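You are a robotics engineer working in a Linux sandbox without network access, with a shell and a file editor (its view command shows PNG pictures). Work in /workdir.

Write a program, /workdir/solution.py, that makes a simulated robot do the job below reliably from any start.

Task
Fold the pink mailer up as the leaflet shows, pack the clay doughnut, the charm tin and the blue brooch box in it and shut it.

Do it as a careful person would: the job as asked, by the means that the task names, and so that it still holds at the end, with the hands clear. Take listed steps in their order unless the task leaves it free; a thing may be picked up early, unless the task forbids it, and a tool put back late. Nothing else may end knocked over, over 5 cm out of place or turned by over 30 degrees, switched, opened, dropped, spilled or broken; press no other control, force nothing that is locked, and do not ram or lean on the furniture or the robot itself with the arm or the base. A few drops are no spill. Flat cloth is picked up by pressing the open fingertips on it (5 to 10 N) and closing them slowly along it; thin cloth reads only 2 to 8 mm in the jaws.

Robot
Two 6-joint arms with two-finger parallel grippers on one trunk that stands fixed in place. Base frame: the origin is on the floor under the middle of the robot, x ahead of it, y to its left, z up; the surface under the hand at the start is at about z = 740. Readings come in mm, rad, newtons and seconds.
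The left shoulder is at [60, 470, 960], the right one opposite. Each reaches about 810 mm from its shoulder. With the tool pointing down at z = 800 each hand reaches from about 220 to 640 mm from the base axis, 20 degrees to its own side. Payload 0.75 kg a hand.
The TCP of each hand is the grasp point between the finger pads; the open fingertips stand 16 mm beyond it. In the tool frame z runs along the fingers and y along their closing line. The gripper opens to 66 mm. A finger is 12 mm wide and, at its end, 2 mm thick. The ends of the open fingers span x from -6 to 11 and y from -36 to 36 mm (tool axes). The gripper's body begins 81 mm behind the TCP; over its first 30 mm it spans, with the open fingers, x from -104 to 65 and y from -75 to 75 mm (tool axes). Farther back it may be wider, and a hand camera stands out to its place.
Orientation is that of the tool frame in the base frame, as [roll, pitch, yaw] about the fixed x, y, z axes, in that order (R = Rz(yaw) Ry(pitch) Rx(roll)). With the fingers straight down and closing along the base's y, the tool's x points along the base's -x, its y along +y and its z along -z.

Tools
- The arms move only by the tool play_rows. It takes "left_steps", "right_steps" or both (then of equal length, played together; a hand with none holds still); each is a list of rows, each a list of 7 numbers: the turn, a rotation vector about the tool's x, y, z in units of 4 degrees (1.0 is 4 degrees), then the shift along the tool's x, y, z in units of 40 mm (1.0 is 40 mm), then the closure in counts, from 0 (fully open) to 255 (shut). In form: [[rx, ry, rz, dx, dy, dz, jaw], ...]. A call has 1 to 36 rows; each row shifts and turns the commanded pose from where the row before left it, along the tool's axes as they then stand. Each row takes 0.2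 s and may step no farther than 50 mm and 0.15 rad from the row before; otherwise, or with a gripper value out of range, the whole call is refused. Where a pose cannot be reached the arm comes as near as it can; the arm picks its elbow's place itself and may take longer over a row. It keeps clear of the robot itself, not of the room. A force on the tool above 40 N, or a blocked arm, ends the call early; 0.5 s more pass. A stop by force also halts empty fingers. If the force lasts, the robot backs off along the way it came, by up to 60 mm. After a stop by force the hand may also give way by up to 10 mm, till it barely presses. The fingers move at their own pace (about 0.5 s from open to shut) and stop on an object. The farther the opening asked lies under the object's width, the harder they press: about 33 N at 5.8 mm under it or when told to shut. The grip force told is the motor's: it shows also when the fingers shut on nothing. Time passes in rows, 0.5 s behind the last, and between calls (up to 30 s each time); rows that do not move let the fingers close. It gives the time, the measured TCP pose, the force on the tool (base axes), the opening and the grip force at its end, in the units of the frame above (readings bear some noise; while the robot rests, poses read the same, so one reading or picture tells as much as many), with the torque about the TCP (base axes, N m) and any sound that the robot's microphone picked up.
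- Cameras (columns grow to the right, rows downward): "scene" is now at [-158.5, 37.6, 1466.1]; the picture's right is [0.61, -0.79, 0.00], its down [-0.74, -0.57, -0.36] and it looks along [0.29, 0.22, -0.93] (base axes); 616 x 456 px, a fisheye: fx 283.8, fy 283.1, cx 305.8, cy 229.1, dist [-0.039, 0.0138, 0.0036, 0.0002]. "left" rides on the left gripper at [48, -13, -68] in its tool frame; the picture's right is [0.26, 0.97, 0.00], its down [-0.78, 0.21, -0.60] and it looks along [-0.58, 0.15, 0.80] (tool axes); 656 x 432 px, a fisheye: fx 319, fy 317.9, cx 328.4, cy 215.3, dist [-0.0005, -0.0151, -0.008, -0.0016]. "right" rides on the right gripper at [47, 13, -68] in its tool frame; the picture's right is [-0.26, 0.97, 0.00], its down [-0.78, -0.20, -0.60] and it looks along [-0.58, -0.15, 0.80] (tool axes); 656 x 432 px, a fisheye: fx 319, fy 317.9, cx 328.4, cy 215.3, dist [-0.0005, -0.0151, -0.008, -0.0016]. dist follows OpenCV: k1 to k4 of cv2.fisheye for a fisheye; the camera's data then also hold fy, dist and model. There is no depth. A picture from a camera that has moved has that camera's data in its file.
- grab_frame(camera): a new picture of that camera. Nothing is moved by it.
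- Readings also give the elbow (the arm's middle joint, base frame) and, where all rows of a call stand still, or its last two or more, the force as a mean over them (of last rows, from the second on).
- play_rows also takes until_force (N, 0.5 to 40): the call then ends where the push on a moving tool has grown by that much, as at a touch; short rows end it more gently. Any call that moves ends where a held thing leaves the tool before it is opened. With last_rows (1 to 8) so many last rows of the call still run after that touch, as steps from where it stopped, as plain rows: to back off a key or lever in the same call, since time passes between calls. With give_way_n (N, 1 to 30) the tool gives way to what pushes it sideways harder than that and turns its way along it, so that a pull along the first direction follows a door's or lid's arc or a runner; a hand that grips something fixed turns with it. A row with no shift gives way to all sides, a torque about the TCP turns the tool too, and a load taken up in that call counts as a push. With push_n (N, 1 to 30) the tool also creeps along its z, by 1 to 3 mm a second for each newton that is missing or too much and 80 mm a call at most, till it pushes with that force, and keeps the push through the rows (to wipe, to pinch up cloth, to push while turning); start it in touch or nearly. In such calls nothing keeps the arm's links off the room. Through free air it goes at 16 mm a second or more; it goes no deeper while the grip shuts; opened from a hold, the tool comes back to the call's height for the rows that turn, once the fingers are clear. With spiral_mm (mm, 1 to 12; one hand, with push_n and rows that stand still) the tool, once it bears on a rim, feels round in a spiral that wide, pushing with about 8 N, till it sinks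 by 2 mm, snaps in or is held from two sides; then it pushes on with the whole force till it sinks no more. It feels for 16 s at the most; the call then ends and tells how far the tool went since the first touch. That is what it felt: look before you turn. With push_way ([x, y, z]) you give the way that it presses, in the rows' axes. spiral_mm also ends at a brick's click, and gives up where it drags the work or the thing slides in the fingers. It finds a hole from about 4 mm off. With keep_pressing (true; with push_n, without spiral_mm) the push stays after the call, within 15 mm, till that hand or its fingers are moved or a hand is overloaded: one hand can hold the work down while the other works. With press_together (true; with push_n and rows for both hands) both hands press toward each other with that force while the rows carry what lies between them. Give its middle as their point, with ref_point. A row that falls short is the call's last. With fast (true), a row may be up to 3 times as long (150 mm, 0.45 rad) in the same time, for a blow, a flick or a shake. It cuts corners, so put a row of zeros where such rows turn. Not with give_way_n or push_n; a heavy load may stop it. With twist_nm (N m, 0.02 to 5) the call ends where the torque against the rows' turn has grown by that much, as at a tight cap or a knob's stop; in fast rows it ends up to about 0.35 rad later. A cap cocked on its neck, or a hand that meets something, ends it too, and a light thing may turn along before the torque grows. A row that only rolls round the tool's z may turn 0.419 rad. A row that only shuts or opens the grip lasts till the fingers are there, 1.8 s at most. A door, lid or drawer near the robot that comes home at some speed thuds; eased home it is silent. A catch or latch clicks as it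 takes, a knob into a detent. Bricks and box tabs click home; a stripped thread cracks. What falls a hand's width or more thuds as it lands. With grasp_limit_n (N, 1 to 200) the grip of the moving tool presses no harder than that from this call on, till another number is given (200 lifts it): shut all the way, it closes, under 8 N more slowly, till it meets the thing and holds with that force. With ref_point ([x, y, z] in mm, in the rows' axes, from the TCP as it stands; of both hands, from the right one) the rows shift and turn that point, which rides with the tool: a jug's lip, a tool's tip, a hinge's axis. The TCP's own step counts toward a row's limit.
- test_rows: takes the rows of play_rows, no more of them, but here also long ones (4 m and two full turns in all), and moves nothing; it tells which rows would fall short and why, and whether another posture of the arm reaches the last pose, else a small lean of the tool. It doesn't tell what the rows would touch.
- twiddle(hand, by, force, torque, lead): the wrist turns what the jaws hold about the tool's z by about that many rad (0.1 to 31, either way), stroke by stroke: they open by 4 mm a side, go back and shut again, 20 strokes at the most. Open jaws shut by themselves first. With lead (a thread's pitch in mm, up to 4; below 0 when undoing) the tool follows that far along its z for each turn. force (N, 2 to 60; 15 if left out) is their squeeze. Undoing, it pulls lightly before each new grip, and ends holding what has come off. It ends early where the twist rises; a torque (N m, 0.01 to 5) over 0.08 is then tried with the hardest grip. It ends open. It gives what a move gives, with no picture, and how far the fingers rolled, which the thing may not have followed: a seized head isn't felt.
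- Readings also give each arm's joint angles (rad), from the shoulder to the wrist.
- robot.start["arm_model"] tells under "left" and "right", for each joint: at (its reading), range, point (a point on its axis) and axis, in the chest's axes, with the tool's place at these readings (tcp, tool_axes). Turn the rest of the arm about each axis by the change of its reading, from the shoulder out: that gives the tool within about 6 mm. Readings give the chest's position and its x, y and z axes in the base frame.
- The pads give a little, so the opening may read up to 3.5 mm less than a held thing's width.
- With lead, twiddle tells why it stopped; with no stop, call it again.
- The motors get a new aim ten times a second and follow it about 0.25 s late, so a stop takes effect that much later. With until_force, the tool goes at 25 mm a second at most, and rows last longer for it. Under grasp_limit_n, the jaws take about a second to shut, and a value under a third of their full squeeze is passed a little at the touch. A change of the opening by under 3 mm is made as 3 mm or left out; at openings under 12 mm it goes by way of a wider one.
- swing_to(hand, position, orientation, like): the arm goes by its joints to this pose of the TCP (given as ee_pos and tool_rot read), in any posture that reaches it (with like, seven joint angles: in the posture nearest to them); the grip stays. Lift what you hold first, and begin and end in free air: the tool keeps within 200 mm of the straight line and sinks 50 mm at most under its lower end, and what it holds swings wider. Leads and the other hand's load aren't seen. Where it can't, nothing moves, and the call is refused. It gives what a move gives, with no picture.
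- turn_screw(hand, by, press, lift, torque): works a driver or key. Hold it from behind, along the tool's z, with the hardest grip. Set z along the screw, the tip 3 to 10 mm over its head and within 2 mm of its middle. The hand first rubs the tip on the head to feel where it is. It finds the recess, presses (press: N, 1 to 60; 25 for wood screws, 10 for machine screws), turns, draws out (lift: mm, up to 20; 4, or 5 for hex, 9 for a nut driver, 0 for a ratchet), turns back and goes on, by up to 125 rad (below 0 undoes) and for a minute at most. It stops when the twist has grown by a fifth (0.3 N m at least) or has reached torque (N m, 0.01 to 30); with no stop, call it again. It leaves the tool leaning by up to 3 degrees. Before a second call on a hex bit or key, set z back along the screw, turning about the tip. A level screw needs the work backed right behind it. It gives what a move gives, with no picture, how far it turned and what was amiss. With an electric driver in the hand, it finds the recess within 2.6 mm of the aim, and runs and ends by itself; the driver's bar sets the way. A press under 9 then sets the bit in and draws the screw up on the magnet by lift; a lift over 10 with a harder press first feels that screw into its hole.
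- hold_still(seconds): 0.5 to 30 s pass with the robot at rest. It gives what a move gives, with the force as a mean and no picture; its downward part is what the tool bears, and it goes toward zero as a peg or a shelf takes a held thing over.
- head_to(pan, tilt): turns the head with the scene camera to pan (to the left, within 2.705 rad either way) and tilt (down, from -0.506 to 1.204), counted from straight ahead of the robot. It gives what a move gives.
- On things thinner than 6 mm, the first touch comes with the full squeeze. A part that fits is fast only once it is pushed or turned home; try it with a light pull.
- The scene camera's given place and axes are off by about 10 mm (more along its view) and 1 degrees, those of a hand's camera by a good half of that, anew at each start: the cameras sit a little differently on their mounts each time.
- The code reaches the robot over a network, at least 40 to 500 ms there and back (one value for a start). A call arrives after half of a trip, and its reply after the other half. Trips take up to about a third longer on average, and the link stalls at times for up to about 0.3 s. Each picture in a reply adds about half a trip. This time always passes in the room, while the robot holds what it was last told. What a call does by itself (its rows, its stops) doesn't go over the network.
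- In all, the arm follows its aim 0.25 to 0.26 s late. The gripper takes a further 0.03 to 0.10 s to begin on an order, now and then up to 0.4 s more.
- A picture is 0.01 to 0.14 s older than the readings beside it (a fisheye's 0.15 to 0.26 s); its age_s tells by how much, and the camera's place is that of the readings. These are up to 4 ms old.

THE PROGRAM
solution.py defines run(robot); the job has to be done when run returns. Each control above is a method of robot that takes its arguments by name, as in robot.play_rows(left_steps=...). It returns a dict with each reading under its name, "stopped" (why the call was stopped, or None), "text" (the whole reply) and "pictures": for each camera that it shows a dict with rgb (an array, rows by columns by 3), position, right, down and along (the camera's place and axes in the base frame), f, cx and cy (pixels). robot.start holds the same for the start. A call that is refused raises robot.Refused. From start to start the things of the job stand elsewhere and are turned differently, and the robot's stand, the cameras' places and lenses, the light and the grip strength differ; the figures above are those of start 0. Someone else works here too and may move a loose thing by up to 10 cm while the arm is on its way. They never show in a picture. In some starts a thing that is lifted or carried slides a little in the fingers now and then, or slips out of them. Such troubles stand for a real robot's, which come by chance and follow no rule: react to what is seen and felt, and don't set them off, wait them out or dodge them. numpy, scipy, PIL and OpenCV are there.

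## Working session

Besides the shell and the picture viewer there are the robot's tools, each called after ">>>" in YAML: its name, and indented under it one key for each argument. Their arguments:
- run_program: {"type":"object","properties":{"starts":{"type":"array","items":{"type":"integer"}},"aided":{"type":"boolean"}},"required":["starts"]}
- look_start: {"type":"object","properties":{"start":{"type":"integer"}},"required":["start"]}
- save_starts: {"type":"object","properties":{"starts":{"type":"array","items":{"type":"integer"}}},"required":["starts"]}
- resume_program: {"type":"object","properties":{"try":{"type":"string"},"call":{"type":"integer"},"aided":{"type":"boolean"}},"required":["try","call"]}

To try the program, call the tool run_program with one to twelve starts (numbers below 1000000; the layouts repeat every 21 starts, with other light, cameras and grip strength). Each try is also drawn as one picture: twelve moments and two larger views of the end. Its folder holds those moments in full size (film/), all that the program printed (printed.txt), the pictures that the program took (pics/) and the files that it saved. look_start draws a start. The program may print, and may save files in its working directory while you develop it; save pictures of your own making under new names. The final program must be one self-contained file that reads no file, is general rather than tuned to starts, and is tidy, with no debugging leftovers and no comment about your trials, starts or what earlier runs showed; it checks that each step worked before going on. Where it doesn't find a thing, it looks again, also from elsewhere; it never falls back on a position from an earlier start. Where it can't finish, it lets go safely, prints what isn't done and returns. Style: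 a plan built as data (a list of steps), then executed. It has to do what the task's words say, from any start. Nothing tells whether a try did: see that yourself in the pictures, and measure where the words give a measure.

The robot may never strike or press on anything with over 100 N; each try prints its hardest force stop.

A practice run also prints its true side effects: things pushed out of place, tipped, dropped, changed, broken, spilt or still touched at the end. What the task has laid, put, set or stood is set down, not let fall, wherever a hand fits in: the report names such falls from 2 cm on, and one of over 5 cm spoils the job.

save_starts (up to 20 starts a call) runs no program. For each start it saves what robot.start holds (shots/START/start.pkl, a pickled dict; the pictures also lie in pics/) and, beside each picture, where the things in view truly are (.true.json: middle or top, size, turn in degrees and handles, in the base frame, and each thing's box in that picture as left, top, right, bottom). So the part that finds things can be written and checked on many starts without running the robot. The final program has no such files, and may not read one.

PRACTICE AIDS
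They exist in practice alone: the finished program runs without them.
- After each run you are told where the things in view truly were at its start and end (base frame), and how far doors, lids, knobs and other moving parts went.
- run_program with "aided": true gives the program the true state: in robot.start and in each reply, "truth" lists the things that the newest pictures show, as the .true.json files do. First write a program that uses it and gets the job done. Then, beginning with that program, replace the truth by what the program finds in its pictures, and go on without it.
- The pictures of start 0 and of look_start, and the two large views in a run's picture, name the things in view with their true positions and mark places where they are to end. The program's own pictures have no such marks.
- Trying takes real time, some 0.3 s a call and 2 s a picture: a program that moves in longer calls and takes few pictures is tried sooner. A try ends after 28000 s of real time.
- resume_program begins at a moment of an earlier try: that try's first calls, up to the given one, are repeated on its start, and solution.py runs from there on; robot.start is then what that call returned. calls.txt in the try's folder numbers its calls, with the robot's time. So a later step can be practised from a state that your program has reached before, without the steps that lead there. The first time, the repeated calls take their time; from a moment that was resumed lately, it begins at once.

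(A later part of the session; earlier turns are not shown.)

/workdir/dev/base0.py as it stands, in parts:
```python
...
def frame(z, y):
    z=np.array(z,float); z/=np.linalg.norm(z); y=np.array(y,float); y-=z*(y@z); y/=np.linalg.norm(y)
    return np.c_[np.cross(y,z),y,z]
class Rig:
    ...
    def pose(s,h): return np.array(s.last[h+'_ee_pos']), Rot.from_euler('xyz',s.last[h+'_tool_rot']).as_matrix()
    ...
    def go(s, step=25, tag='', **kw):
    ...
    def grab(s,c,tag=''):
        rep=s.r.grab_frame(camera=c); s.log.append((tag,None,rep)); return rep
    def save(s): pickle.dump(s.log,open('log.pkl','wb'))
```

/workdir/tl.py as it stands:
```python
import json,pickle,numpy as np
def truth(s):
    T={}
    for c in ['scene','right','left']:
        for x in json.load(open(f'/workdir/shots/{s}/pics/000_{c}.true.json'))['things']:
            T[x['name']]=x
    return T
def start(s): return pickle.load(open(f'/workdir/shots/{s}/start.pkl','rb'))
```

>>> run_program:
  starts: [2]
  aided: true

```text
start 2: the program ran to its end; ended at 33 s after 24 calls; force stops 0; side effects: none; picture: runs/003_start2/film.png
truly, at the start (base frame, mm): pink mailer middle [320.0, 81.0, 741.0], turned -74.0 degrees; clay doughnut middle [543.0, -78.0, 749.0], turned -145.0 degrees; pink mailer inside top [324.0, 82.0, 743.0], turned -74.0 degrees; charm tin middle [456.0, -53.0, 750.0], turned -109.0 degrees; blue brooch box middle [543.0, 415.0, 750.0], turned 47.0 degrees; pink mailer left lid wing middle [454.0, 219.0, 741.0], turned to 0.0 degrees (shut 90.0, open 0.0); pink mailer left back ear middle [369.0, 209.0, 741.0], turned to 0.0 degrees (shut 90.0, open 0.0); pink mailer left inner wall middle [273.0, 249.0, 741.0], turned to 0.0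 degrees (shut 90.0, open 0.0); pink mailer left wall top middle [281.0, 221.0, 741.0], turned to 0.0 degrees (shut 90.0, open 0.0); pink mailer left outer wall middle [289.0, 192.0, 741.0], turned to -0.0 degrees (shut 90.0, open 0.0); pink mailer lid middle [479.0, 126.0, 741.0], turned to -0.0 degrees (shut 90.0, open 0.0); pink mailer tuck flap middle [554.0, 147.0, 741.0], turned to -0.0 degrees (shut 90.0, open 0.0); pink mailer back wall middle [400.0, 104.0, 741.0], turned to -0.0 degrees (shut 90.0, open 0.0); mailer leaflet middle [733.0, 189.0, 873.0], turned -78.0 degrees; pink mailer right lid wing middle [506.0, 33.0, 741.0], turned to 0.0 degrees (shut 90.0, open 0.0); pink mailer front wall middle [241.0, 59.0, 741.0], turned to 0.0 degrees (shut 90.0, open 0.0)
truly, at the end (base frame, mm): pink mailer middle [320.0, 81.0, 741.0], turned -74.0 degrees; clay doughnut middle [543.0, -78.0, 749.0], turned -145.0 degrees; pink mailer inside top [324.0, 82.0, 743.0], turned -74.0 degrees; charm tin middle [456.0, -53.0, 750.0], turned -109.0 degrees; blue brooch box middle [543.0, 415.0, 750.0], turned 47.0 degrees; pink mailer back wall middle [400.0, 104.0, 741.0], turned to -0.0 degrees (shut 90.0, open 0.0); pink mailer lid middle [479.0, 126.0, 741.0], turned to -0.0 degrees (shut 90.0, open 0.0); pink mailer right inner wall middle [367.0, -86.0, 741.0], turned to 0.0 degrees (shut 90.0, open 0.0); pink mailer right back ear middle [429.0, -2.0, 741.0], turned to 0.0 degrees (shut 90.0, open 0.0); pink mailer left back ear middle [369.0, 209.0, 741.0], turned to 0.0 degrees (shut 90.0, open 0.0); pink mailer right wall top middle [359.0, -58.0, 741.0], turned to 0.0 degrees (shut 90.0, open 0.0); pink mailer right lid wing middle [506.0, 33.0, 741.0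], turned to 0.0 degrees (shut 90.0, open 0.0); pink mailer left lid wing middle [454.0, 219.0, 741.0], turned to 0.0 degrees (shut 90.0, open 0.0); pink mailer right outer wall middle [351.0, -29.0, 741.0], turned to -0.0 degrees (shut 90.0, open 0.0); pink mailer left outer wall middle [289.0, 192.0, 741.0], turned to -0.0 degrees (shut 90.0, open 0.0); pink mailer tuck flap middle [554.0, 147.0, 741.0], turned to -0.0 degrees (shut 90.0, open 0.0)
truly, parts that move: pink mailer left lid wing turns from 90 (shut) to 0 (open) degrees: 0 at the start, 0 to 0 on the way, 0 at the end; pink mailer left back ear turns from 90 (shut) to 0 (open) degrees: 0 at the start, 0 to 0 on the way, 0 at the end; pink mailer left inner wall turns from 90 (shut) to 0 (open) degrees: 0 at the start, 0 to 0 on the way, 0 at the end; pink mailer left wall top turns from 90 (shut) to 0 (open) degrees: 0 at the start, 0 to 0 on the way, 0 at the end; pink mailer left outer wall turns from 90 (shut) to 0 (open) degrees: -0 at the start, -0 to -0 on the way, -0 at the end; pink mailer lid turns from 90 (shut) to 0 (open) degrees: -0 at the start, -0 to -0 on the way, -0 at the end; pink mailer tuck flap turns from 90 (shut) to 0 (open) degrees: -0 at the start, -0 to -0 on the way, -0 at the end; pink mailer back wall turns from 90 (shut) to 0 (open) degrees: -0 at the start, -0 to -0 on the way, -0 at the end
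0.0], 'size': [44.0, 44.0, 20.0], 'yaw': -109.0, 'tilt': 0, 'foot_top_z': [740.0, 760.0]}
{'name': 'blue brooch box', 'centre': [543.0, 415.0, 750.0], 'size': [48.0, 36.0, 20.0], 'yaw': 47.0, 'tilt': 0, 'foot_top_z': [740.0, 760.0]}
{'name': 'pink mailer back wall', 'centre': [400.0, 104.0, 741.0], 'moves': 'turns', 'axis': [0.27, -0.96, 0.0], 'pivot': [375.0, 97.0, 741.0], 'now': -0.0, 'shut_open': [90.0, 0.0]}
{'name': 'pink mailer lid', 'centre': [479.0, 126.0, 741.0], 'moves': 'turns', 'axis': [0.27, -0.96, 0.0], 'pivot': [426.0, 111.0, 741.0], 'now': -0.0, 'shut_open': [90.0, 0.0]}
{'name': 'pink mailer right inner wall', 'centre': [367.0, -86.0, 741.0], 'handles': [[372.0, -104.0, 741.0]], 'moves': 'turns', 'axis': [-0.96, -0.27, 0.0], 'pivot': [360.0, -61.0, 741.0], 'now': 0.0, 'shut_open': [90.0, 0.0]}
{'name': 'pink mailer right back ear', 'centre': [429.0, -2.0, 741.0], 'handles': [[430.0, -22.0, 741.0]], 'moves': 'turns', 'axis': [-0.96, -0.27, 0.0], 'pivot': [424.0, 22.0, 741.0], 'now': 0.0, 'shut_open': [90.0, 0.0]}
{'name': 'pink mailer left back ear', 'centre': [369.0, 209.0, 741.0], 'handles': [[360.0, 227.0, 741.0]], 'moves': 'turns', 'axis': [0.96, 0.27, 0.0], 'pivot': [378.0, 186.0, 741.0], 'now': 0.0, 'shut_open': [90.0, 0.0]}
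{'name': 'pink mailer right wall top', 'centre': [359.0, -58.0, 741.0], 'moves': 'turns', 'axis': [-0.96, -0.27, 0.0], 'pivot': [358.0, -55.0, 741.0], 'now': 0.0, 'shut_open': [90.0, 0.0]}
{'name': 'pink mailer right lid wing', 'centre': [506.0, 33.0, 741.0], 'handles': [[522.0, 21.0, 741.0]], 'moves': 'turns', 'axis': [-0.96, -0.27, 0.0], 'pivot': [498.0, 51.0, 741.0], 'now': 0.0, 'shut_open': [90.0, 0.0]}
{'name': 'pink mailer left lid wing', 'centre': [454.0, 219.0, 741.0], 'handles': [[461.0, 238.0, 741.0]], 'moves': 'turns', 'axis': [0.96, 0.27, 0.0], 'pivot': [456.0, 199.0, 741.0], 'now': 0.0, 'shut_open': [90.0, 0.0]}
{'name': 'pink mailer right outer wall', 'centre': [351.0, -29.0, 741.0], 'moves': 'turns', 'axis': [-0.96, -0.27, 0.0], 'pivot': [344.0, -4.0, 741.0], 'now': -0.0, 'shut_open': [90.0, 0.0]}
{'name': 'pink mailer left outer wall', 'centre': [289.0, 192.0, 741.0], 'moves': 'turns', 'axis': [0.96, 0.27, 0.0], 'pivot': [297.0, 166.0, 741.0], 'now': -0.0, 'shut_open': [90.0, 0.0]}
{'name': 'pink mailer tuck flap', 'centre': [554.0, 147.0, 741.0], 'handles': [[568.0, 151.0, 741.0]], 'moves': 'turns', 'axis': [0.27, -0.96, 0.0], 'pivot': [531.0, 140.0, 741.0], 'now': -0.0, 'shut_open': [90.0, 0.0]}
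```

```bash
cd /workdir; ls runs/003_start2 runs/003_start2/*/; grep -v "^{" runs/003_start2/printed.txt | cut -c1-420; cat runs/003_start2/calls.txt | cut -c1-200
```

```text
runs/003_start2:
calls.txt
film
film.png
log.pkl
pics
printed.txt
solution.py

runs/003_start2/film/:
00_0s.png
01_6s.png
02_6s.png
03_14s.png
04_21s.png
05_21s.png
06_27s.png
07_27s.png
08_33s.png
09_33s.png
10_33s.png
11_33s.png

runs/003_start2/pics/:
000_left.json
000_left.png
000_right.json
000_right.png
000_scene.json
000_scene.png
003_left.json
003_left.png
006_left.json
006_left.png
008_left.json
008_left.png
010_left.json
010_left.png
013_left.json
013_left.png
017_left.json
017_left.png
020_left.json
020_left.png
023_right.json
023_right.png
025_right.json
025_right.png
028_right.json
028_right.png
029_scene.json
029_scene.png
t: 1.3
left_ee_pos: [430.3, 356.8, 989.2]
left_tool_rot: [3.136, -0.012, 3.138]
left_wrist_force: [1.0, 0.9, 1.7]
left_torque: [-0.04, 0.13, 0.01]
left_grip_width: 66.0
left_finger_force: 0.1
left_joint angles: [0.298, 0.124, 0.0, 1.653, -0.002, 1.379, 0.293]
left_elbow: [152.1, 442.2, 1249.9]
right_ee_pos: [368.2, -655.9, 935.8]
right_tool_rot: [3.128, -0.026, 3.136]
right_wrist_force: [0.5, -1.1, 0.3]
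right_torque: [0.07, 0.01, -0.03]
right_grip_width: 66.0
right_finger_force: 0.1
right_joint angles: [-0.541, 0.101, 0.0, 1.871, -0.002, 1.199, -0.538]
right_elbow: [137.2, -515.8, 1252.1]
chest position: [-0.1, -0.0, 960.2]
chest axes: [[1.0, 0.0, 0.0], [0.0, 1.0, 0.0], [0.0, 0.0, 1.0]]
head pan, tilt: [0.202, 0.949]
dict_keys(['stopped', 'text', 't', 'left_ee_pos', 'left_tool_rot', 'left_wrist_force', 'left_torque', 'left_grip_width', 'left_finger_force', 'left_joint angles', 'left_elbow', 'right_ee_pos', 'right_tool_rot', 'right_wrist_force', 'right_torque', 'right_grip_width', 'right_finger_force', 'right_joint angles', 'right_elbow', 'chest position', 'chest axes', 'head pan, tilt', 'truth', 'pictures'])
 t 4.0 left cmd [520. 150. 900.] err [-2.9  2.7 -1.4] rot [0.8 0.7 0.2] F [-5.1, 4.2, 0.9] w 66.0 None
t: 4.0
left_ee_pos: [517.1, 152.7, 898.6]
left_tool_rot: [3.126, 0.52, 3.138]
left_wrist_force: [-5.1, 4.2, 0.9]
left_torque: [0.05, 0.12, 0.04]
left_grip_width: 66.0
left_finger_force: 0.1
left_joint angles: [0.73, 0.532, 0.0, 1.436, -0.478, 0.838, 0.991]
left_elbow: [212.0, 334.1, 1187.8]
right_ee_pos: [368.3, -655.8, 935.8]
right_tool_rot: [3.128, -0.026, 3.138]
right_wrist_force: [0.2, 0.0, 0.3]
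right_torque: [0.08, 0.02, 0.02]
right_grip_width: 66.0
right_finger_force: 0.0
right_joint angles: [-0.541, 0.101, 0.0, 1.871, -0.002, 1.199, -0.538]
right_elbow: [137.2, -515.8, 1252.1]
left joints allow a turn about the tool's z of: [4.014, -1.92]
chest position: [-0.1, -0.0, 960.2]
chest axes: [[1.0, 0.0, 0.0], [0.0, 1.0, 0.0], [0.0, 0.0, 1.0]]
head pan, tilt: [0.202, 0.949]
dict_keys(['stopped', 'text', 't', 'left_ee_pos', 'left_tool_rot', 'left_wrist_force', 'left_torque', 'left_grip_width', 'left_finger_force', 'left_joint angles', 'left_elbow', 'right_ee_pos', 'right_tool_rot', 'right_wrist_force', 'right_torque', 'right_grip_width', 'right_finger_force', 'right_joint angles', 'right_elbow', "left joints allow a turn about the tool's z of", 'chest position', 'chest axes', 'head pan, 
taken
dict_keys(['stopped', 'text', 'taken', 'truth', 'pictures'])
 t 6.3 left cmd [590. 250. 930.] err [ -1.3   2.  -14.5] rot [0.8 1.2 0.2] F [0.4, 0.6, -3.3] w 66.0 None
 t 8.9 left cmd [620. 100. 930.] err [-1.   1.9  2. ] rot [ 0.3 -0.2 -0. ] F [-6.5, 6.0, -0.6] w 66.0 None
 t 10.6 left cmd [620. 170. 930.] err [  0.6   1.4 -12. ] rot [0.7 0.8 0.5] F [11.8, -8.1, -0.5] w 66.0 None
 t 13.9 left cmd [380. 100. 950.] err [  4.8   2.3 -12.1] rot [1.2 0.  0.1] F [10.0, -8.8, -0.4] w 66.0 None
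 t 15.2 left cmd [380. 100. 950.] err [  4.3   2.4 -11.9] rot [1.2 0.1 0.1] F [7.3, -8.5, -0.5] w 66.0 None
 t 16.2 left cmd [380. 100. 950.] err [  4.1   2.5 -11.5] rot [1.2 0.1 0.1] F [9.1, -8.3, -0.5] w 66.0 None
 t 18.5 left cmd [300. 230. 830.] err [ 1.4  1.6 -3.5] rot [ 0.8  0.5 -0.1] F [5.5, -3.9, -2.6] w 66.0 None
 t 21.4 left cmd [500. 150. 830.] err [-2.2  2.6  1. ] rot [ 0.3 -0.1  0.3] F [-8.4, 5.5, 0.9] w 66.0 None
 t 26.9 left cmd [400. 100. 900.] err [  2.6   1.3 -10.8] rot [1.  0.3 0.2] F [7.4, -7.4, -1.6] w 66.0 None
 t 26.9 right cmd [ 400. -130.  920.] err [ 0.  -4.8 -6.5] rot [-1.4  0.1 -0. ] F [-5.3, -2.6, 1.1] w 66.0 None
 t 31.0 left cmd [400. 100. 900.] err [  1.7   2.8 -10.1] rot [1.4 0.5 0.3] F [5.8, -6.2, -0.9] w 66.0 None
 t 32.7 left cmd [400. 100. 900.] err [ 1.7  2.4 -9.8] rot [1.2 0.4 0.1] F [5.6, -6.8, -1.4] w 0.0 None
1 1.3 s head_to
2 4.0 s play_rows
3 4.3 s grab_frame
4 6.3 s play_rows
5 6.5 s grab_frame
6 8.9 s play_rows
7 9.1 s grab_frame
8 10.6 s play_rows
9 10.9 s grab_frame
10 13.9 s play_rows
11 14.1 s grab_frame
12 15.2 s play_rows
13 16.2 s play_rows
14 18.5 s play_rows
15 18.7 s grab_frame
16 21.4 s play_rows
17 21.6 s grab_frame
18 26.9 s play_rows
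19 27.1 s grab_frame
20 31.0 s play_rows
21 31.2 s grab_frame
22 32.7 s play_rows
23 32.9 s grab_frame
24 33.2 s grab_frame
```

View /workdir/runs/003_start2/film.png

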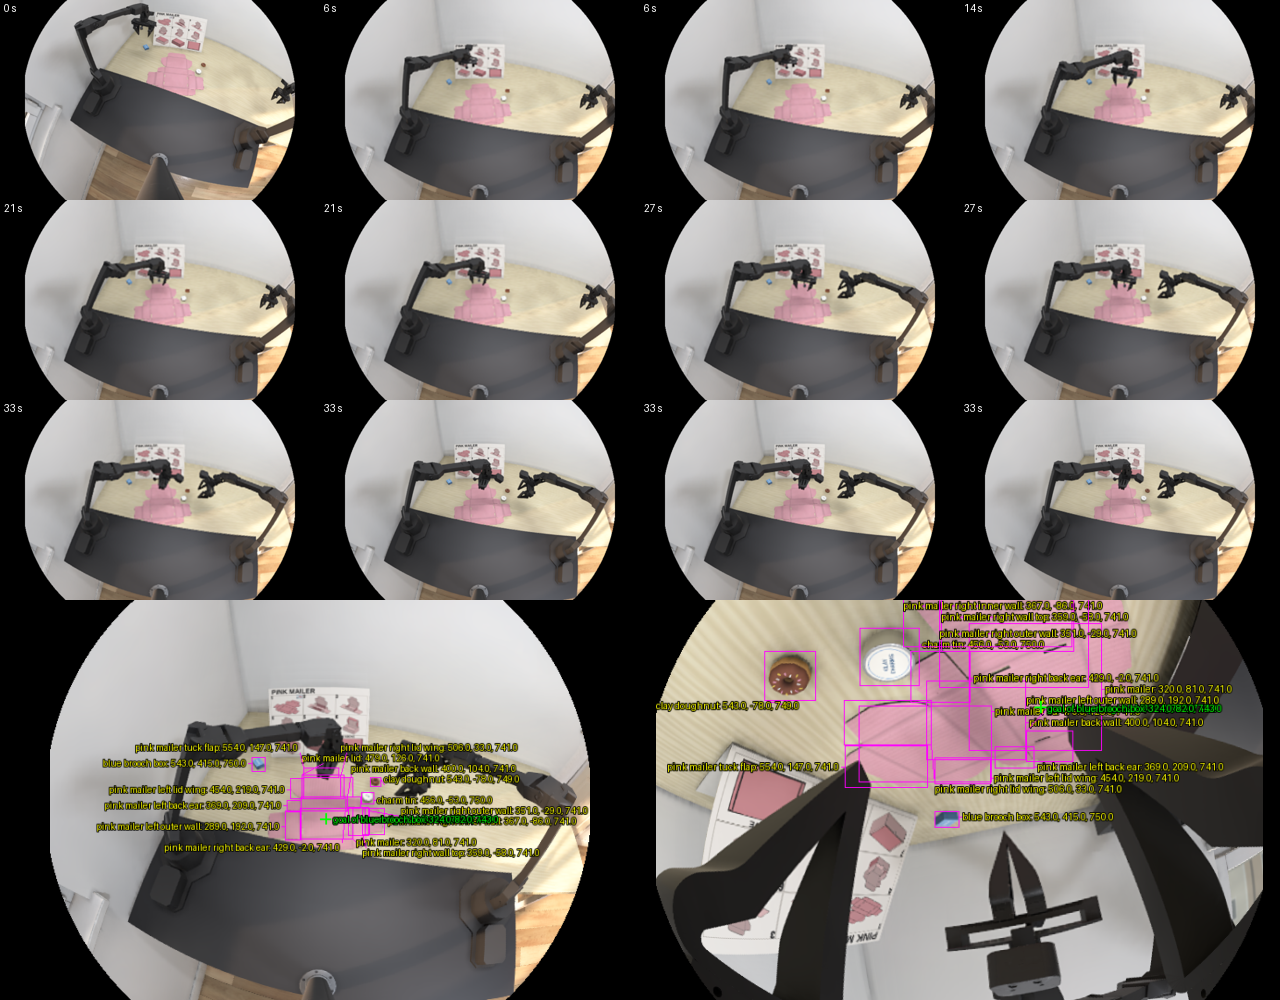

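```bash
cd /workdir; cat > mont.py <<'E'
import sys,cv2,numpy as np
# usage: mont.py out cols scale files...   (hand cameras are turned by 180 deg)
out,cols,sc=sys.argv[1],int(sys.argv[2]),float(sys.argv[3]); ims=[]
for f in sys.argv[4:]:
    im=cv2.imread(f)
    if 'left' in f or 'right' in f: im=im[::-1,::-1]
    im=cv2.resize(im,(int(656*sc),int(432*sc)),interpolation=cv2.INTER_AREA if sc<1 else cv2.INTER_CUBIC)
    cv2.putText(im,f.split('/')[-1][:-4],(3,14),0,0.5,(0,255,255),1); ims.append(im)
while len(ims)%cols: ims.append(ims[0]*0)
cv2.imwrite(out,np.vstack([np.hstack(ims[i:i+cols]) for i in range(0,len(ims),cols)]))
E
P=runs/003_start2/pics; python3 mont.py pics/a.png 2 1.3 $P/003_left.png $P/006_left.png $P/008_left.png $P/010_left.png; python3 mont.py pics/b.png 2 1 $P/013_left.png $P/017_left.png $P/020_left.png $P/023_right.png $P/025_right.png $P/028_right.png
```

```text
(no output)
```

View /workdir/pics/a.png

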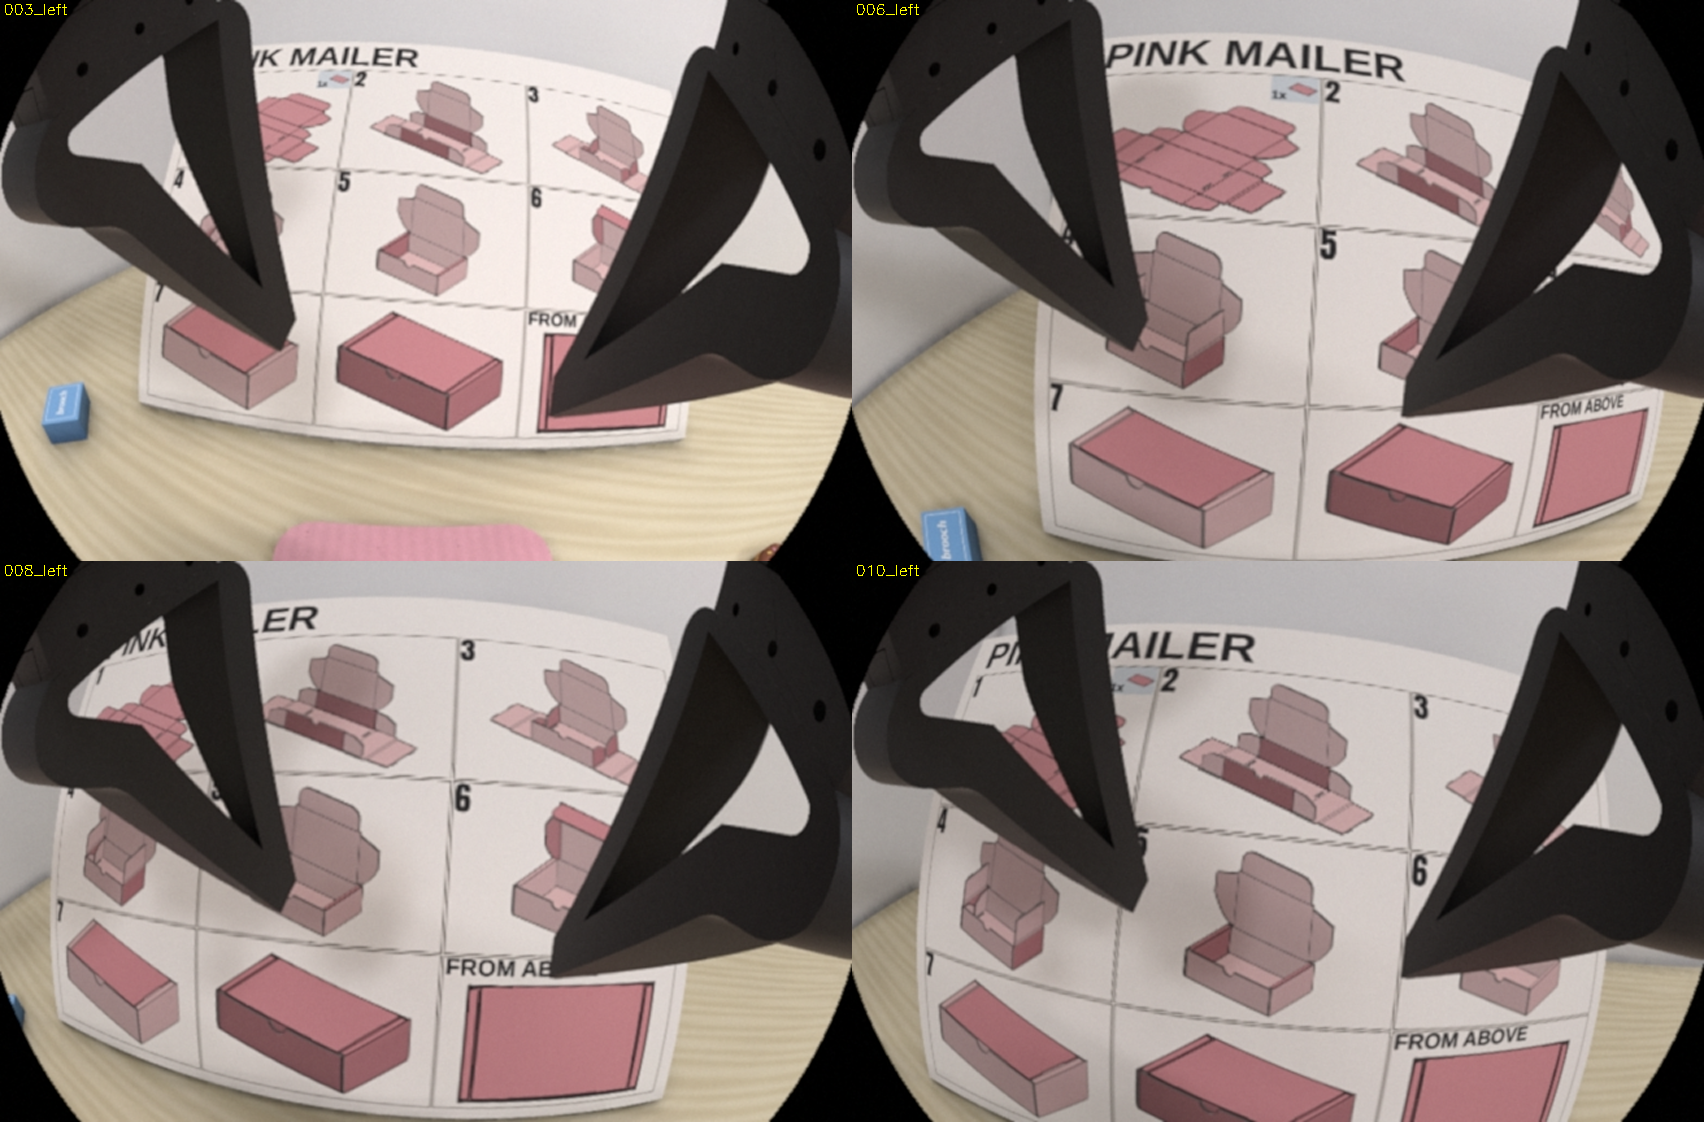

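View /workdir/pics/b.png

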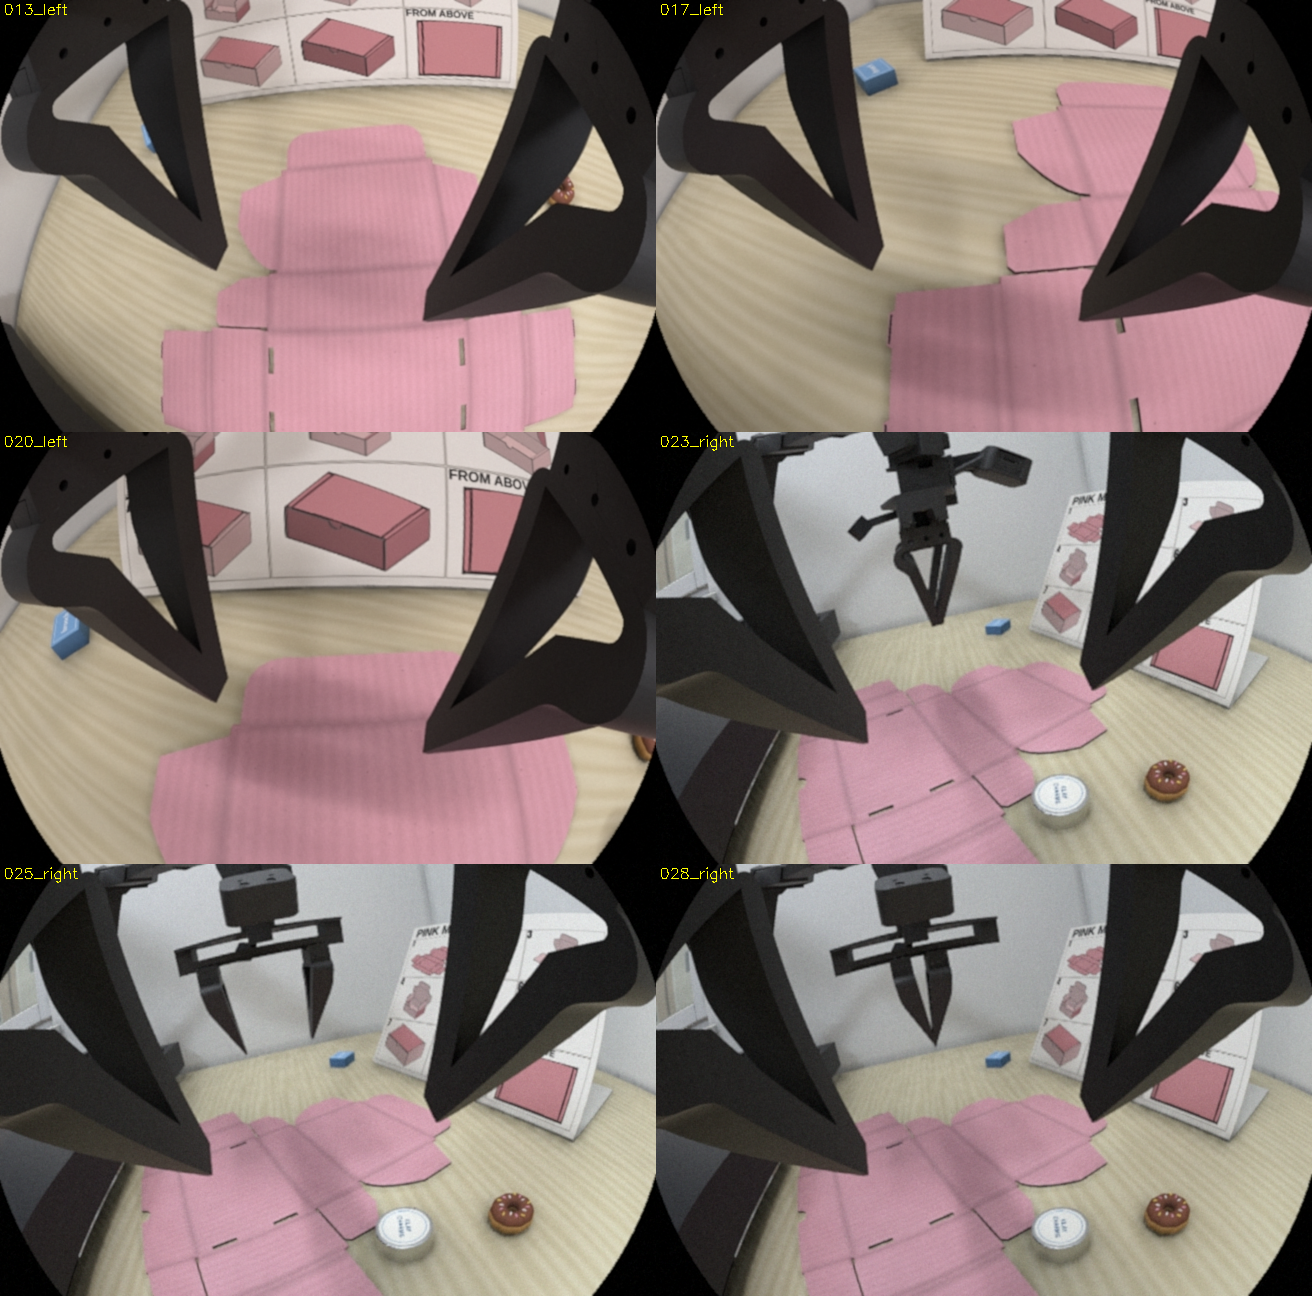

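```bash
cd /workdir
cat > dev/cam.py <<'E'
import numpy as np, cv2, pickle
from scipy.spatial.transform import Rotation as Rot
from scipy.optimize import least_squares
def campose(p): 
    R=np.c_[p['right'],p['down'],p['along']]; u,_,v=np.linalg.svd(R); return np.array(p['position'],float), u@v
def projc(p,X):
    r=np.hypot(X[...,0],X[...,1])+1e-9; th=np.arctan2(r,X[...,2]); k=p['dist']; t2=th*th
    d=th*(1+t2*(k[0]+t2*(k[1]+t2*(k[2]+t2*k[3]))))/r
    return np.stack([p['cx']+p['f']*d*X[...,0],p['cy']+p['fy']*d*X[...,1]],-1)
def proj(p,X,pose=None):
    c,R=pose or campose(p); return projc(p,(np.asarray(X,float)-c)@R)
def rays(p,uv):
    uv=np.asarray(uv,float); x=(uv[...,0]-p['cx'])/p['f']; y=(uv[...,1]-p['cy'])/p['fy']; d=np.hypot(x,y)+1e-9; th=d.copy(); k=p['dist']
    for _ in range(12):
        t2=th*th; th=d/(1+t2*(k[0]+t2*(k[1]+t2*(k[2]+t2*k[3]))))
    return np.stack([np.sin(th)*x/d,np.sin(th)*y/d,np.cos(th)],-1)
def onplane(p,uv,z,pose=None):
    c,R=pose or campose(p); d=rays(p,uv)@R.T; return c+d*((z-c[2])/d[...,2])[...,None]
def rect(p,pose,xr,yr,z,s):
    xs=np.arange(xr[1],xr[0],-1/s); ys=np.arange(yr[1],yr[0],-1/s); X,Y=np.meshgrid(xs,ys,indexing='ij')
    uv=proj(p,np.stack([X,Y,X*0+z],-1),pose).astype(np.float32)
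    return cv2.remap(p['rgb'],uv[...,0],uv[...,1],cv2.INTER_CUBIC)
def Rz(a): return Rot.from_rotvec([0,0,a]).as_matrix()
E
python3 -c "
import sys; sys.path.insert(0,'dev')
from cam import *
from tl import *
ims=[]
for s in range(21):
    S=start(s);p=S['pictures']['scene']
    im=rect(p,None,(100,900),(-400,700),741,0.35).copy()
    for x in range(200,900,100): cv2.line(im,(0,int((900-x)*.35)),(12,int((900-x)*.35)),(255,0,0),1)
    cv2.line(im,(245,0),(245,280),(255,0,0),1)
    cv2.putText(im,str(s),(15,14),0,0.5,(0,0,255),1);ims.append(im)
ims+=[im*0]*3
cv2.imwrite('pics/a.png',np.vstack([np.hstack(ims[i:i+4]) for i in range(0,24,4)])[...,::-1])
"
```

```text
(no output)
```

View /workdir/pics/a.png

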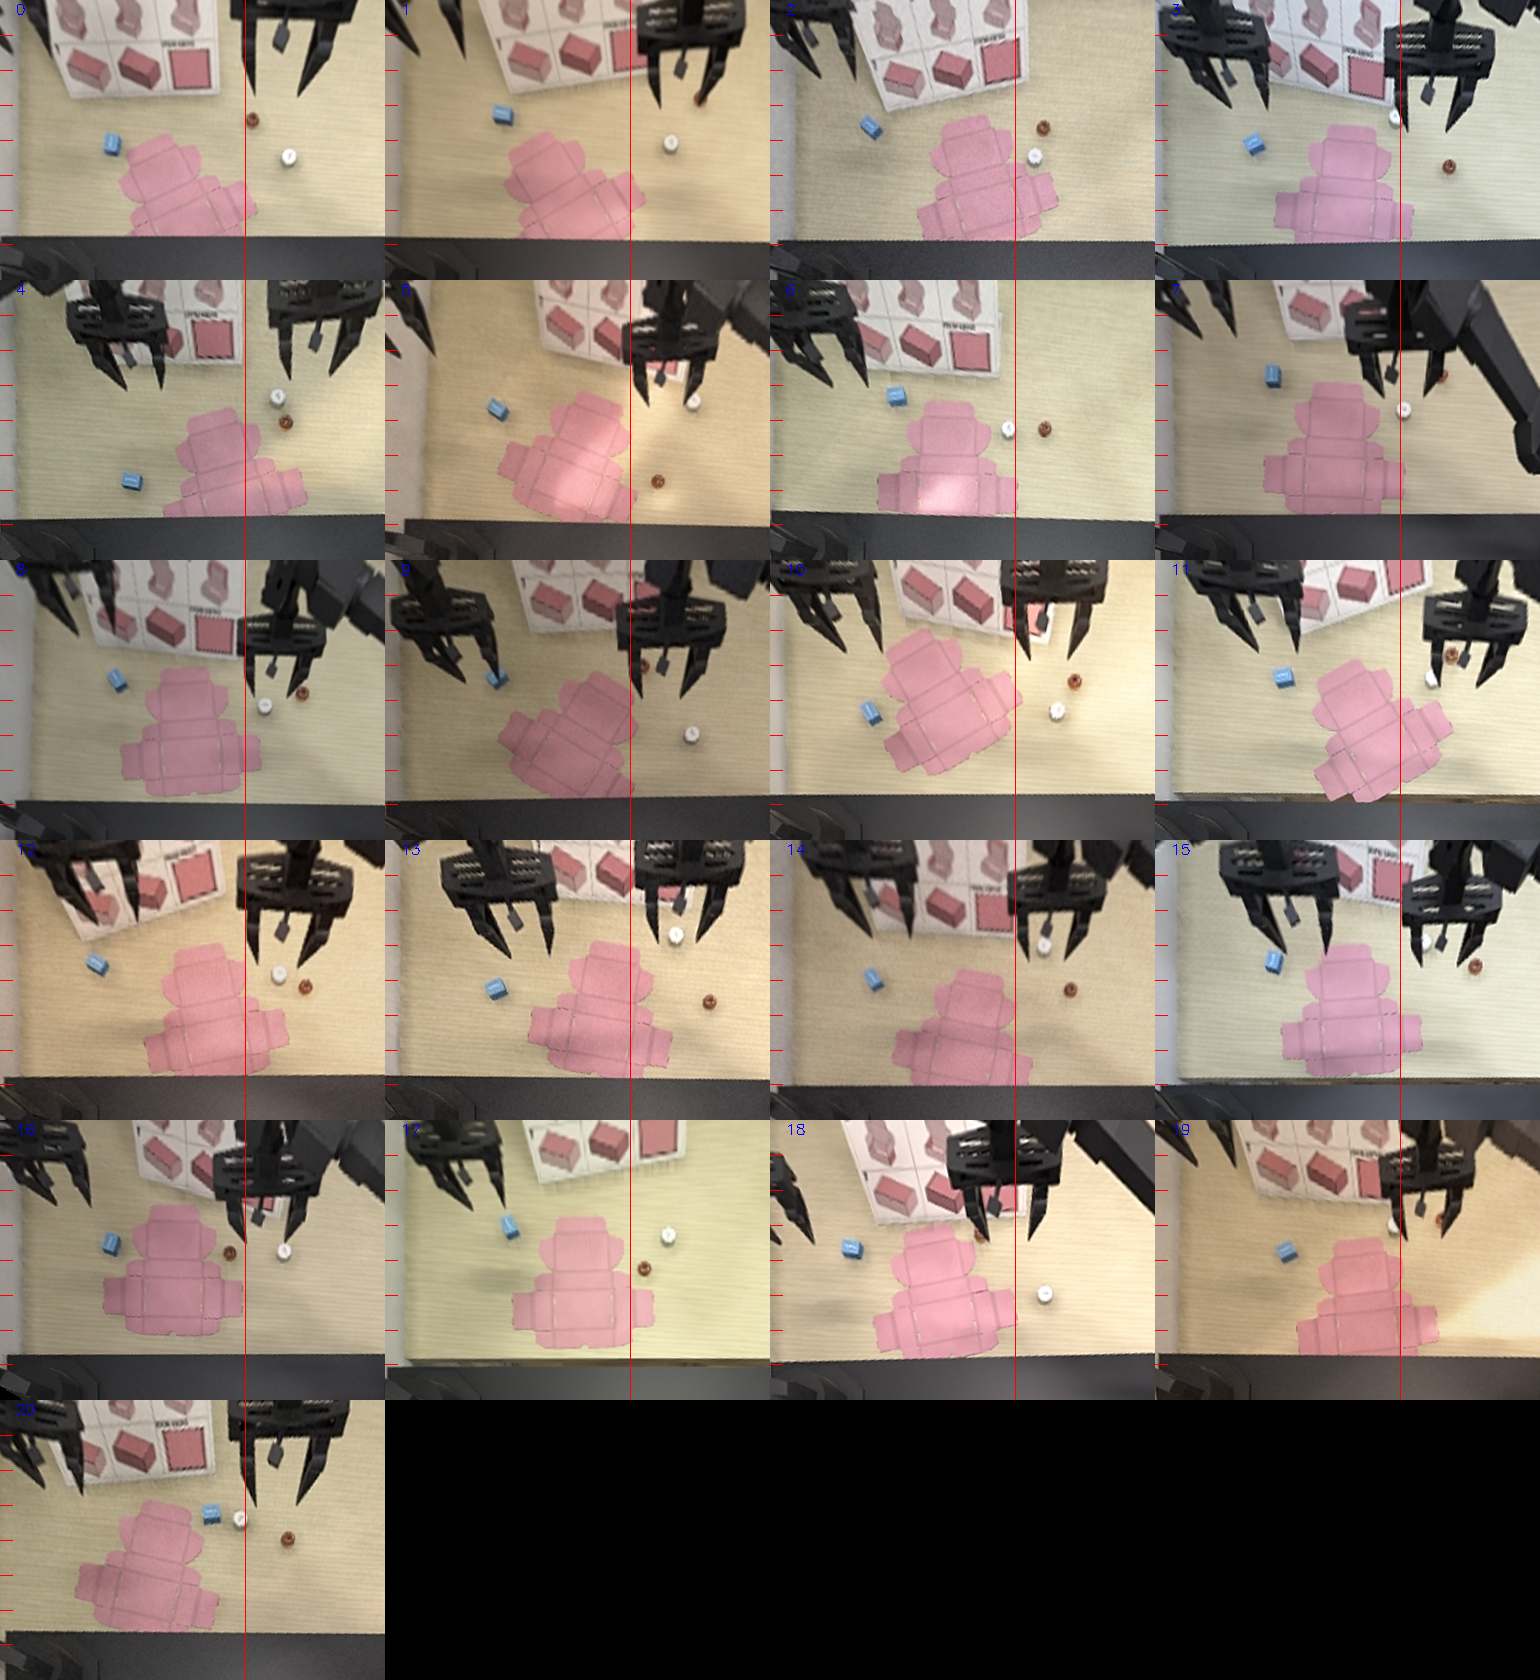

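```bash
cd /workdir; cat >> dev/base0.py <<'E'
def Rz(a): return Rot.from_rotvec([0,0,a]).as_matrix()
SHORT={'pink mailer ':'','left ':'L','right ':'R',' wall':'','wall ':'',' ear':'E','lid wing':'wing',' flap':''}
def show(rep):
    o=[]
    for t in sorted(rep.get('truth',[]),key=lambda t:t['name']):
        n=t['name']
        if n=='pink mailer': o.append(f"M{[int(v) for v in t['centre']]} a{t['yaw']+90:.0f} t{t['tilt']}")
        elif 'now' in t:
            for a,b in SHORT.items(): n=n.replace(a,b)
            if abs(t['now'])>0.6: o.append(f"{n}={t['now']:.0f}")
    print('     ',' '.join(o),len(rep.get('truth',[])))
E
cat > dev/e2.py <<'E'
def run(robot):
    g=Rig(robot)
    m=[t for t in robot.start['truth'] if t['name']=='pink mailer'][0]
    M=Rz(np.radians(m['yaw']+90)); C=np.array([*m['centre'][:2],740.])
    def T(p,R,tip=(2,0,16),*a): return (C+M@(np.array(p,float)-R@np.array(tip,float)),M@R,*a)
    robot.head_to(pan=0.1,tilt=0.95)
    g.grab('scene')
    RL=frame([0,-0.5,-1],[1,0,0])
    g.go(left=T([0,50,40],RL,(2,0,16),255)); g.grab('left')
    for z in (20,10,5,0,-5,-10,-15): show(g.go(left=T([0,50,z],RL),step=5,tag=f'z{z}'))
    e=np.radians(38); RR=frame([0,np.cos(e),-np.sin(e)],[0,0,1]); tip=(2,-34,16)
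    g.go(right=T([0,-235,150],RR,tip))
    g.go(right=T([0,-235,30],RR,tip)); g.grab('right')
    for z in (20,10,5,0,-5,-10): g.go(right=T([0,-235,z],RR,tip),step=5,tag=f'z{z}')
    g.grab('right')
    for y in (-215,-205,-195,-185,-175,-165):
        g.go(right=T([0,y,-8],RR,tip),step=3,tag=f'y{y}'); show(g.grab('right'))
    for y,z in ((-165,5),(-160,20),(-145,50),(-120,75),(-90,85),(-120,75),(-150,50),(-175,20)):
        g.go(right=T([0,y,z],RR,tip),step=5,tag=f'y{y}z{z}'); show(g.grab('right'))
    show(robot.hold_still(seconds=5)); show(g.grab('scene'))
    g.save()
E
cat dev/base0.py dev/e2.py > solution.py
```

```text
(no output)
```

>>> run_program:
  starts: [13]
  aided: true

```text
start 13: the program ran to its end; ended at 54 s after 51 calls; force stops 1, the hardest at 40 N; side effects: mailer is still touched; picture: runs/004_start13/film.png
truly, at the start (base frame, mm): pink mailer middle [334.0, 77.0, 741.0], turned -100.0 degrees; clay doughnut middle [431.0, -231.0, 749.0], turned 68.0 degrees; pink mailer inside top [338.0, 76.0, 743.0], turned -100.0 degrees; charm tin middle [610.0, -134.0, 750.0], turned -156.0 degrees; blue brooch box middle [458.0, 366.0, 750.0], turned 113.0 degrees; pink mailer left outer wall middle [354.0, 190.0, 741.0], turned to -0.0 degrees (shut 90.0, open 0.0); pink mailer left front ear middle [272.0, 198.0, 741.0], turned to -0.0 degrees (shut 90.0, open 0.0); pink mailer right inner wall middle [305.0, -95.0, 741.0], turned to 0.0 degrees (shut 90.0, open 0.0); pink mailer right wall top middle [310.0, -66.0, 741.0], turned to 0.0 degrees (shut 90.0, open 0.0); pink mailer left wall top middle [359.0, 219.0, 741.0], turned to 0.0 degrees (shut 90.0, open 0.0); pink mailer right outer wall middle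 [315.0, -37.0, 741.0], turned to -0.0 degrees (shut 90.0, open 0.0); pink mailer right back ear middle [396.0, -45.0, 741.0], turned to 0.0 degrees (shut 90.0, open 0.0); pink mailer front wall middle [253.0, 91.0, 741.0], turned to 0.0 degrees (shut 90.0, open 0.0); pink mailer left inner wall middle [364.0, 248.0, 741.0], turned to 0.0 degrees (shut 90.0, open 0.0); pink mailer left back ear middle [433.0, 171.0, 741.0], turned to 0.0 degrees (shut 90.0, open 0.0); pink mailer back wall middle [416.0, 63.0, 741.0], turned to -0.0 degrees (shut 90.0, open 0.0)
truly, at the end (base frame, mm): pink mailer middle [346.0, 87.0, 741.0], turned -101.0 degrees; clay doughnut middle [431.0, -231.0, 749.0], turned 68.0 degrees; pink mailer inside top [350.0, 86.0, 743.0], turned -101.0 degrees; charm tin middle [610.0, -134.0, 750.0], turned -156.0 degrees; blue brooch box middle [458.0, 366.0, 750.0], turned 113.0 degrees; pink mailer right inner wall middle [314.0, -84.0, 742.0], turned to -0.0 degrees (shut 90.0, open 0.0); pink mailer left outer wall middle [368.0, 200.0, 742.0], turned to 0.0 degrees (shut 90.0, open 0.0); pink mailer right wall top middle [319.0, -55.0, 741.0], turned to 0.0 degrees (shut 90.0, open 0.0); pink mailer front wall middle [265.0, 103.0, 742.0], turned to 0.0 degrees (shut 90.0, open 0.0); pink mailer back wall middle [428.0, 71.0, 741.0], turned to -0.0 degrees (shut 90.0, open 0.0); pink mailer left wall top middle [373.0, 229.0, 742.0], turned to -0.0 degrees (shut 90.0, open 0.0); pink mailer right outer wall middle [325.0, -26.0, 741.0], turned to -0.0 degrees (shut 90.0, open 0.0); pink mailer left back ear middle [447.0, 179.0, 742.0], turned to 0.0 degrees (shut 90.0, open 0.0); pink mailer left front ear middle [287.0, 210.0, 742.0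], turned to 0.0 degrees (shut 90.0, open 0.0); pink mailer right back ear middle [406.0, -36.0, 742.0], turned to 0.0 degrees (shut 90.0, open 0.0); pink mailer left inner wall middle [379.0, 258.0, 742.0], turned to -0.0 degrees (shut 90.0, open 0.0)
truly, parts that move: pink mailer left outer wall turns from 90 (shut) to 0 (open) degrees: -0 at the start, -0 to 0.1 on the way, 0 at the end; pink mailer left front ear turns from 90 (shut) to 0 (open) degrees: -0 at the start, -0 to -0 on the way, 0 at the end; pink mailer right inner wall turns from 90 (shut) to 0 (open) degrees: 0 at the start, 0 to 0.2 on the way, -0 at the end; pink mailer right wall top turns from 90 (shut) to 0 (open) degrees: 0 at the start, 0 to 0.2 on the way, 0 at the end; pink mailer left wall top turns from 90 (shut) to 0 (open) degrees: 0 at the start, 0 to 0 on the way, -0 at the end; pink mailer right outer wall turns from 90 (shut) to 0 (open) degrees: -0 at the start, -0 to 0.1 on the way, -0 at the end; pink mailer right back ear turns from 90 (shut) to 0 (open) degrees: 0 at the start, 0 to 0 on the way, 0 at the end; pink mailer front wall turns from 90 (shut) to 0 (open) degrees: 0 at the start, 0 to 0 on the way, 0 at the end
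z-10 t 21.5 right cmd [ 296.6 -146.6  766.6] err [0.2 1.7 9. ] rot [ 0.6  0.2 -0.4] F [-9.2, -15.1, 22.4] w 64.6 None
y-215 t 23.8 right cmd [ 300.1 -126.9  768.6] err [ 6.9 -5.2  7.1] rot [ 0.6  0.2 -1.7] F [-6.5, -16.6, 19.5] w 64.9 None
      M[340, 69, 741] a-9 t0 16
y-205 t 25.4 right cmd [ 301.8 -117.   768.6] err [ 8.5 -5.7  7.4] rot [ 0.5 -0.1 -1.7] F [-3.1, -9.0, 9.6] w 65.3 None
      M[340, 69, 741] a-9 t0 16
y-195 t 27.0 right cmd [ 303.6 -107.2  768.6] err [  9.8 -11.    6.7] rot [ 0.3  0.5 -2.4] F [-12.1, -27.2, 26.5] w 64.9 None
      M[340, 70, 741] a-9 t0 16
y-185 t 28.1 right cmd [305.3 -97.3 768.6] err [ 10.3 -20.7   7.3] rot [ 0.3  0.2 -2.8] F [1.3, 0.2, 2.5] w 65.3 stopped in row 2 (right hand): the force on the tool passed its limit at 40 N (the readings are from after the stop); the commanded pose is now the measured one
      M[341, 71, 741] a-9 t0 16
y-175 t 29.8 right cmd [307.  -87.5 768.6] err [  9.7 -25.5   7.6] rot [ 0.   0.4 -3. ] F [-3.9, -5.6, 3.6] w 66.0 None
      M[343, 76, 741] a-10 t0 16
y-165 t 31.4 right cmd [308.8 -77.6 768.6] err [ 10.6 -22.3  10.4] rot [ 0.7  0.4 -2.8] F [-3.0, -3.3, 5.0] w 65.6 None
      M[346, 87, 742] a-11 t0 16
y-165z5 t 32.8 right cmd [308.8 -77.6 781.6] err [  9.7 -22.5   0.6] rot [-0.1  1.1 -2.7] F [2.3, 1.6, -5.2] w 66.0 None
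      M[346, 87, 742] a-11 t0 16
y-160z20 t 34.4 right cmd [309.6 -72.7 796.6] err [  7.4 -23.7  -1.1] rot [-0.3  1.2 -2.8] F [0.5, 0.8, -5.9] w 66.0 None
      M[346, 87, 742] a-11 t0 16
y-145z50 t 36.6 right cmd [312.2 -57.9 826.6] err [  7.5 -26.1  -3.2] rot [-0.5  1.4 -2.7] F [0.2, -0.9, -5.2] w 66.0 None
      M[346, 87, 741] a-11 t0 16
y-120z75 t 39.0 right cmd [316.6 -33.3 851.6] err [  8.2 -26.2  -4.2] rot [-0.7  1.5 -2.7] F [0.7, -0.3, -5.4] w 66.0 None
      M[346, 87, 741] a-11 t0 16
y-90z85 t 41.2 right cmd [321.8  -3.8 861.6] err [ 12.  -25.5   7.5] rot [ 0.2  0.7 -2.7] F [-4.2, -3.8, 1.4] w 66.0 None
      M[346, 87, 741] a-11 t0 16
y-120z75 t 43.4 right cmd [316.6 -33.3 851.6] err [ 10.8 -22.8  -0.2] rot [-0.5  0.9 -2.6] F [4.7, 4.8, -3.3] w 66.0 None
      M[346, 87, 741] a-11 t0 16
y-150z50 t 45.9 right cmd [311.4 -62.9 826.6] err [ 11.  -18.9  11. ] rot [ 0.6 -0.1 -2.5] F [-0.1, 1.2, 2.7] w 66.0 None
      M[346, 87, 741] a-11 t0 16
y-175z20 t 48.3 right cmd [307.  -87.5 796.6] err [ 10.6 -19.5  10.7] rot [ 0.6  0.1 -2.5] F [1.2, 1.3, 2.5] w 66.0 None
      M[346, 87, 741] a-11 t0 16
      M[346, 87, 741] a-11 t0 16
      M[346, 87, 741] a-11 t0 16
```

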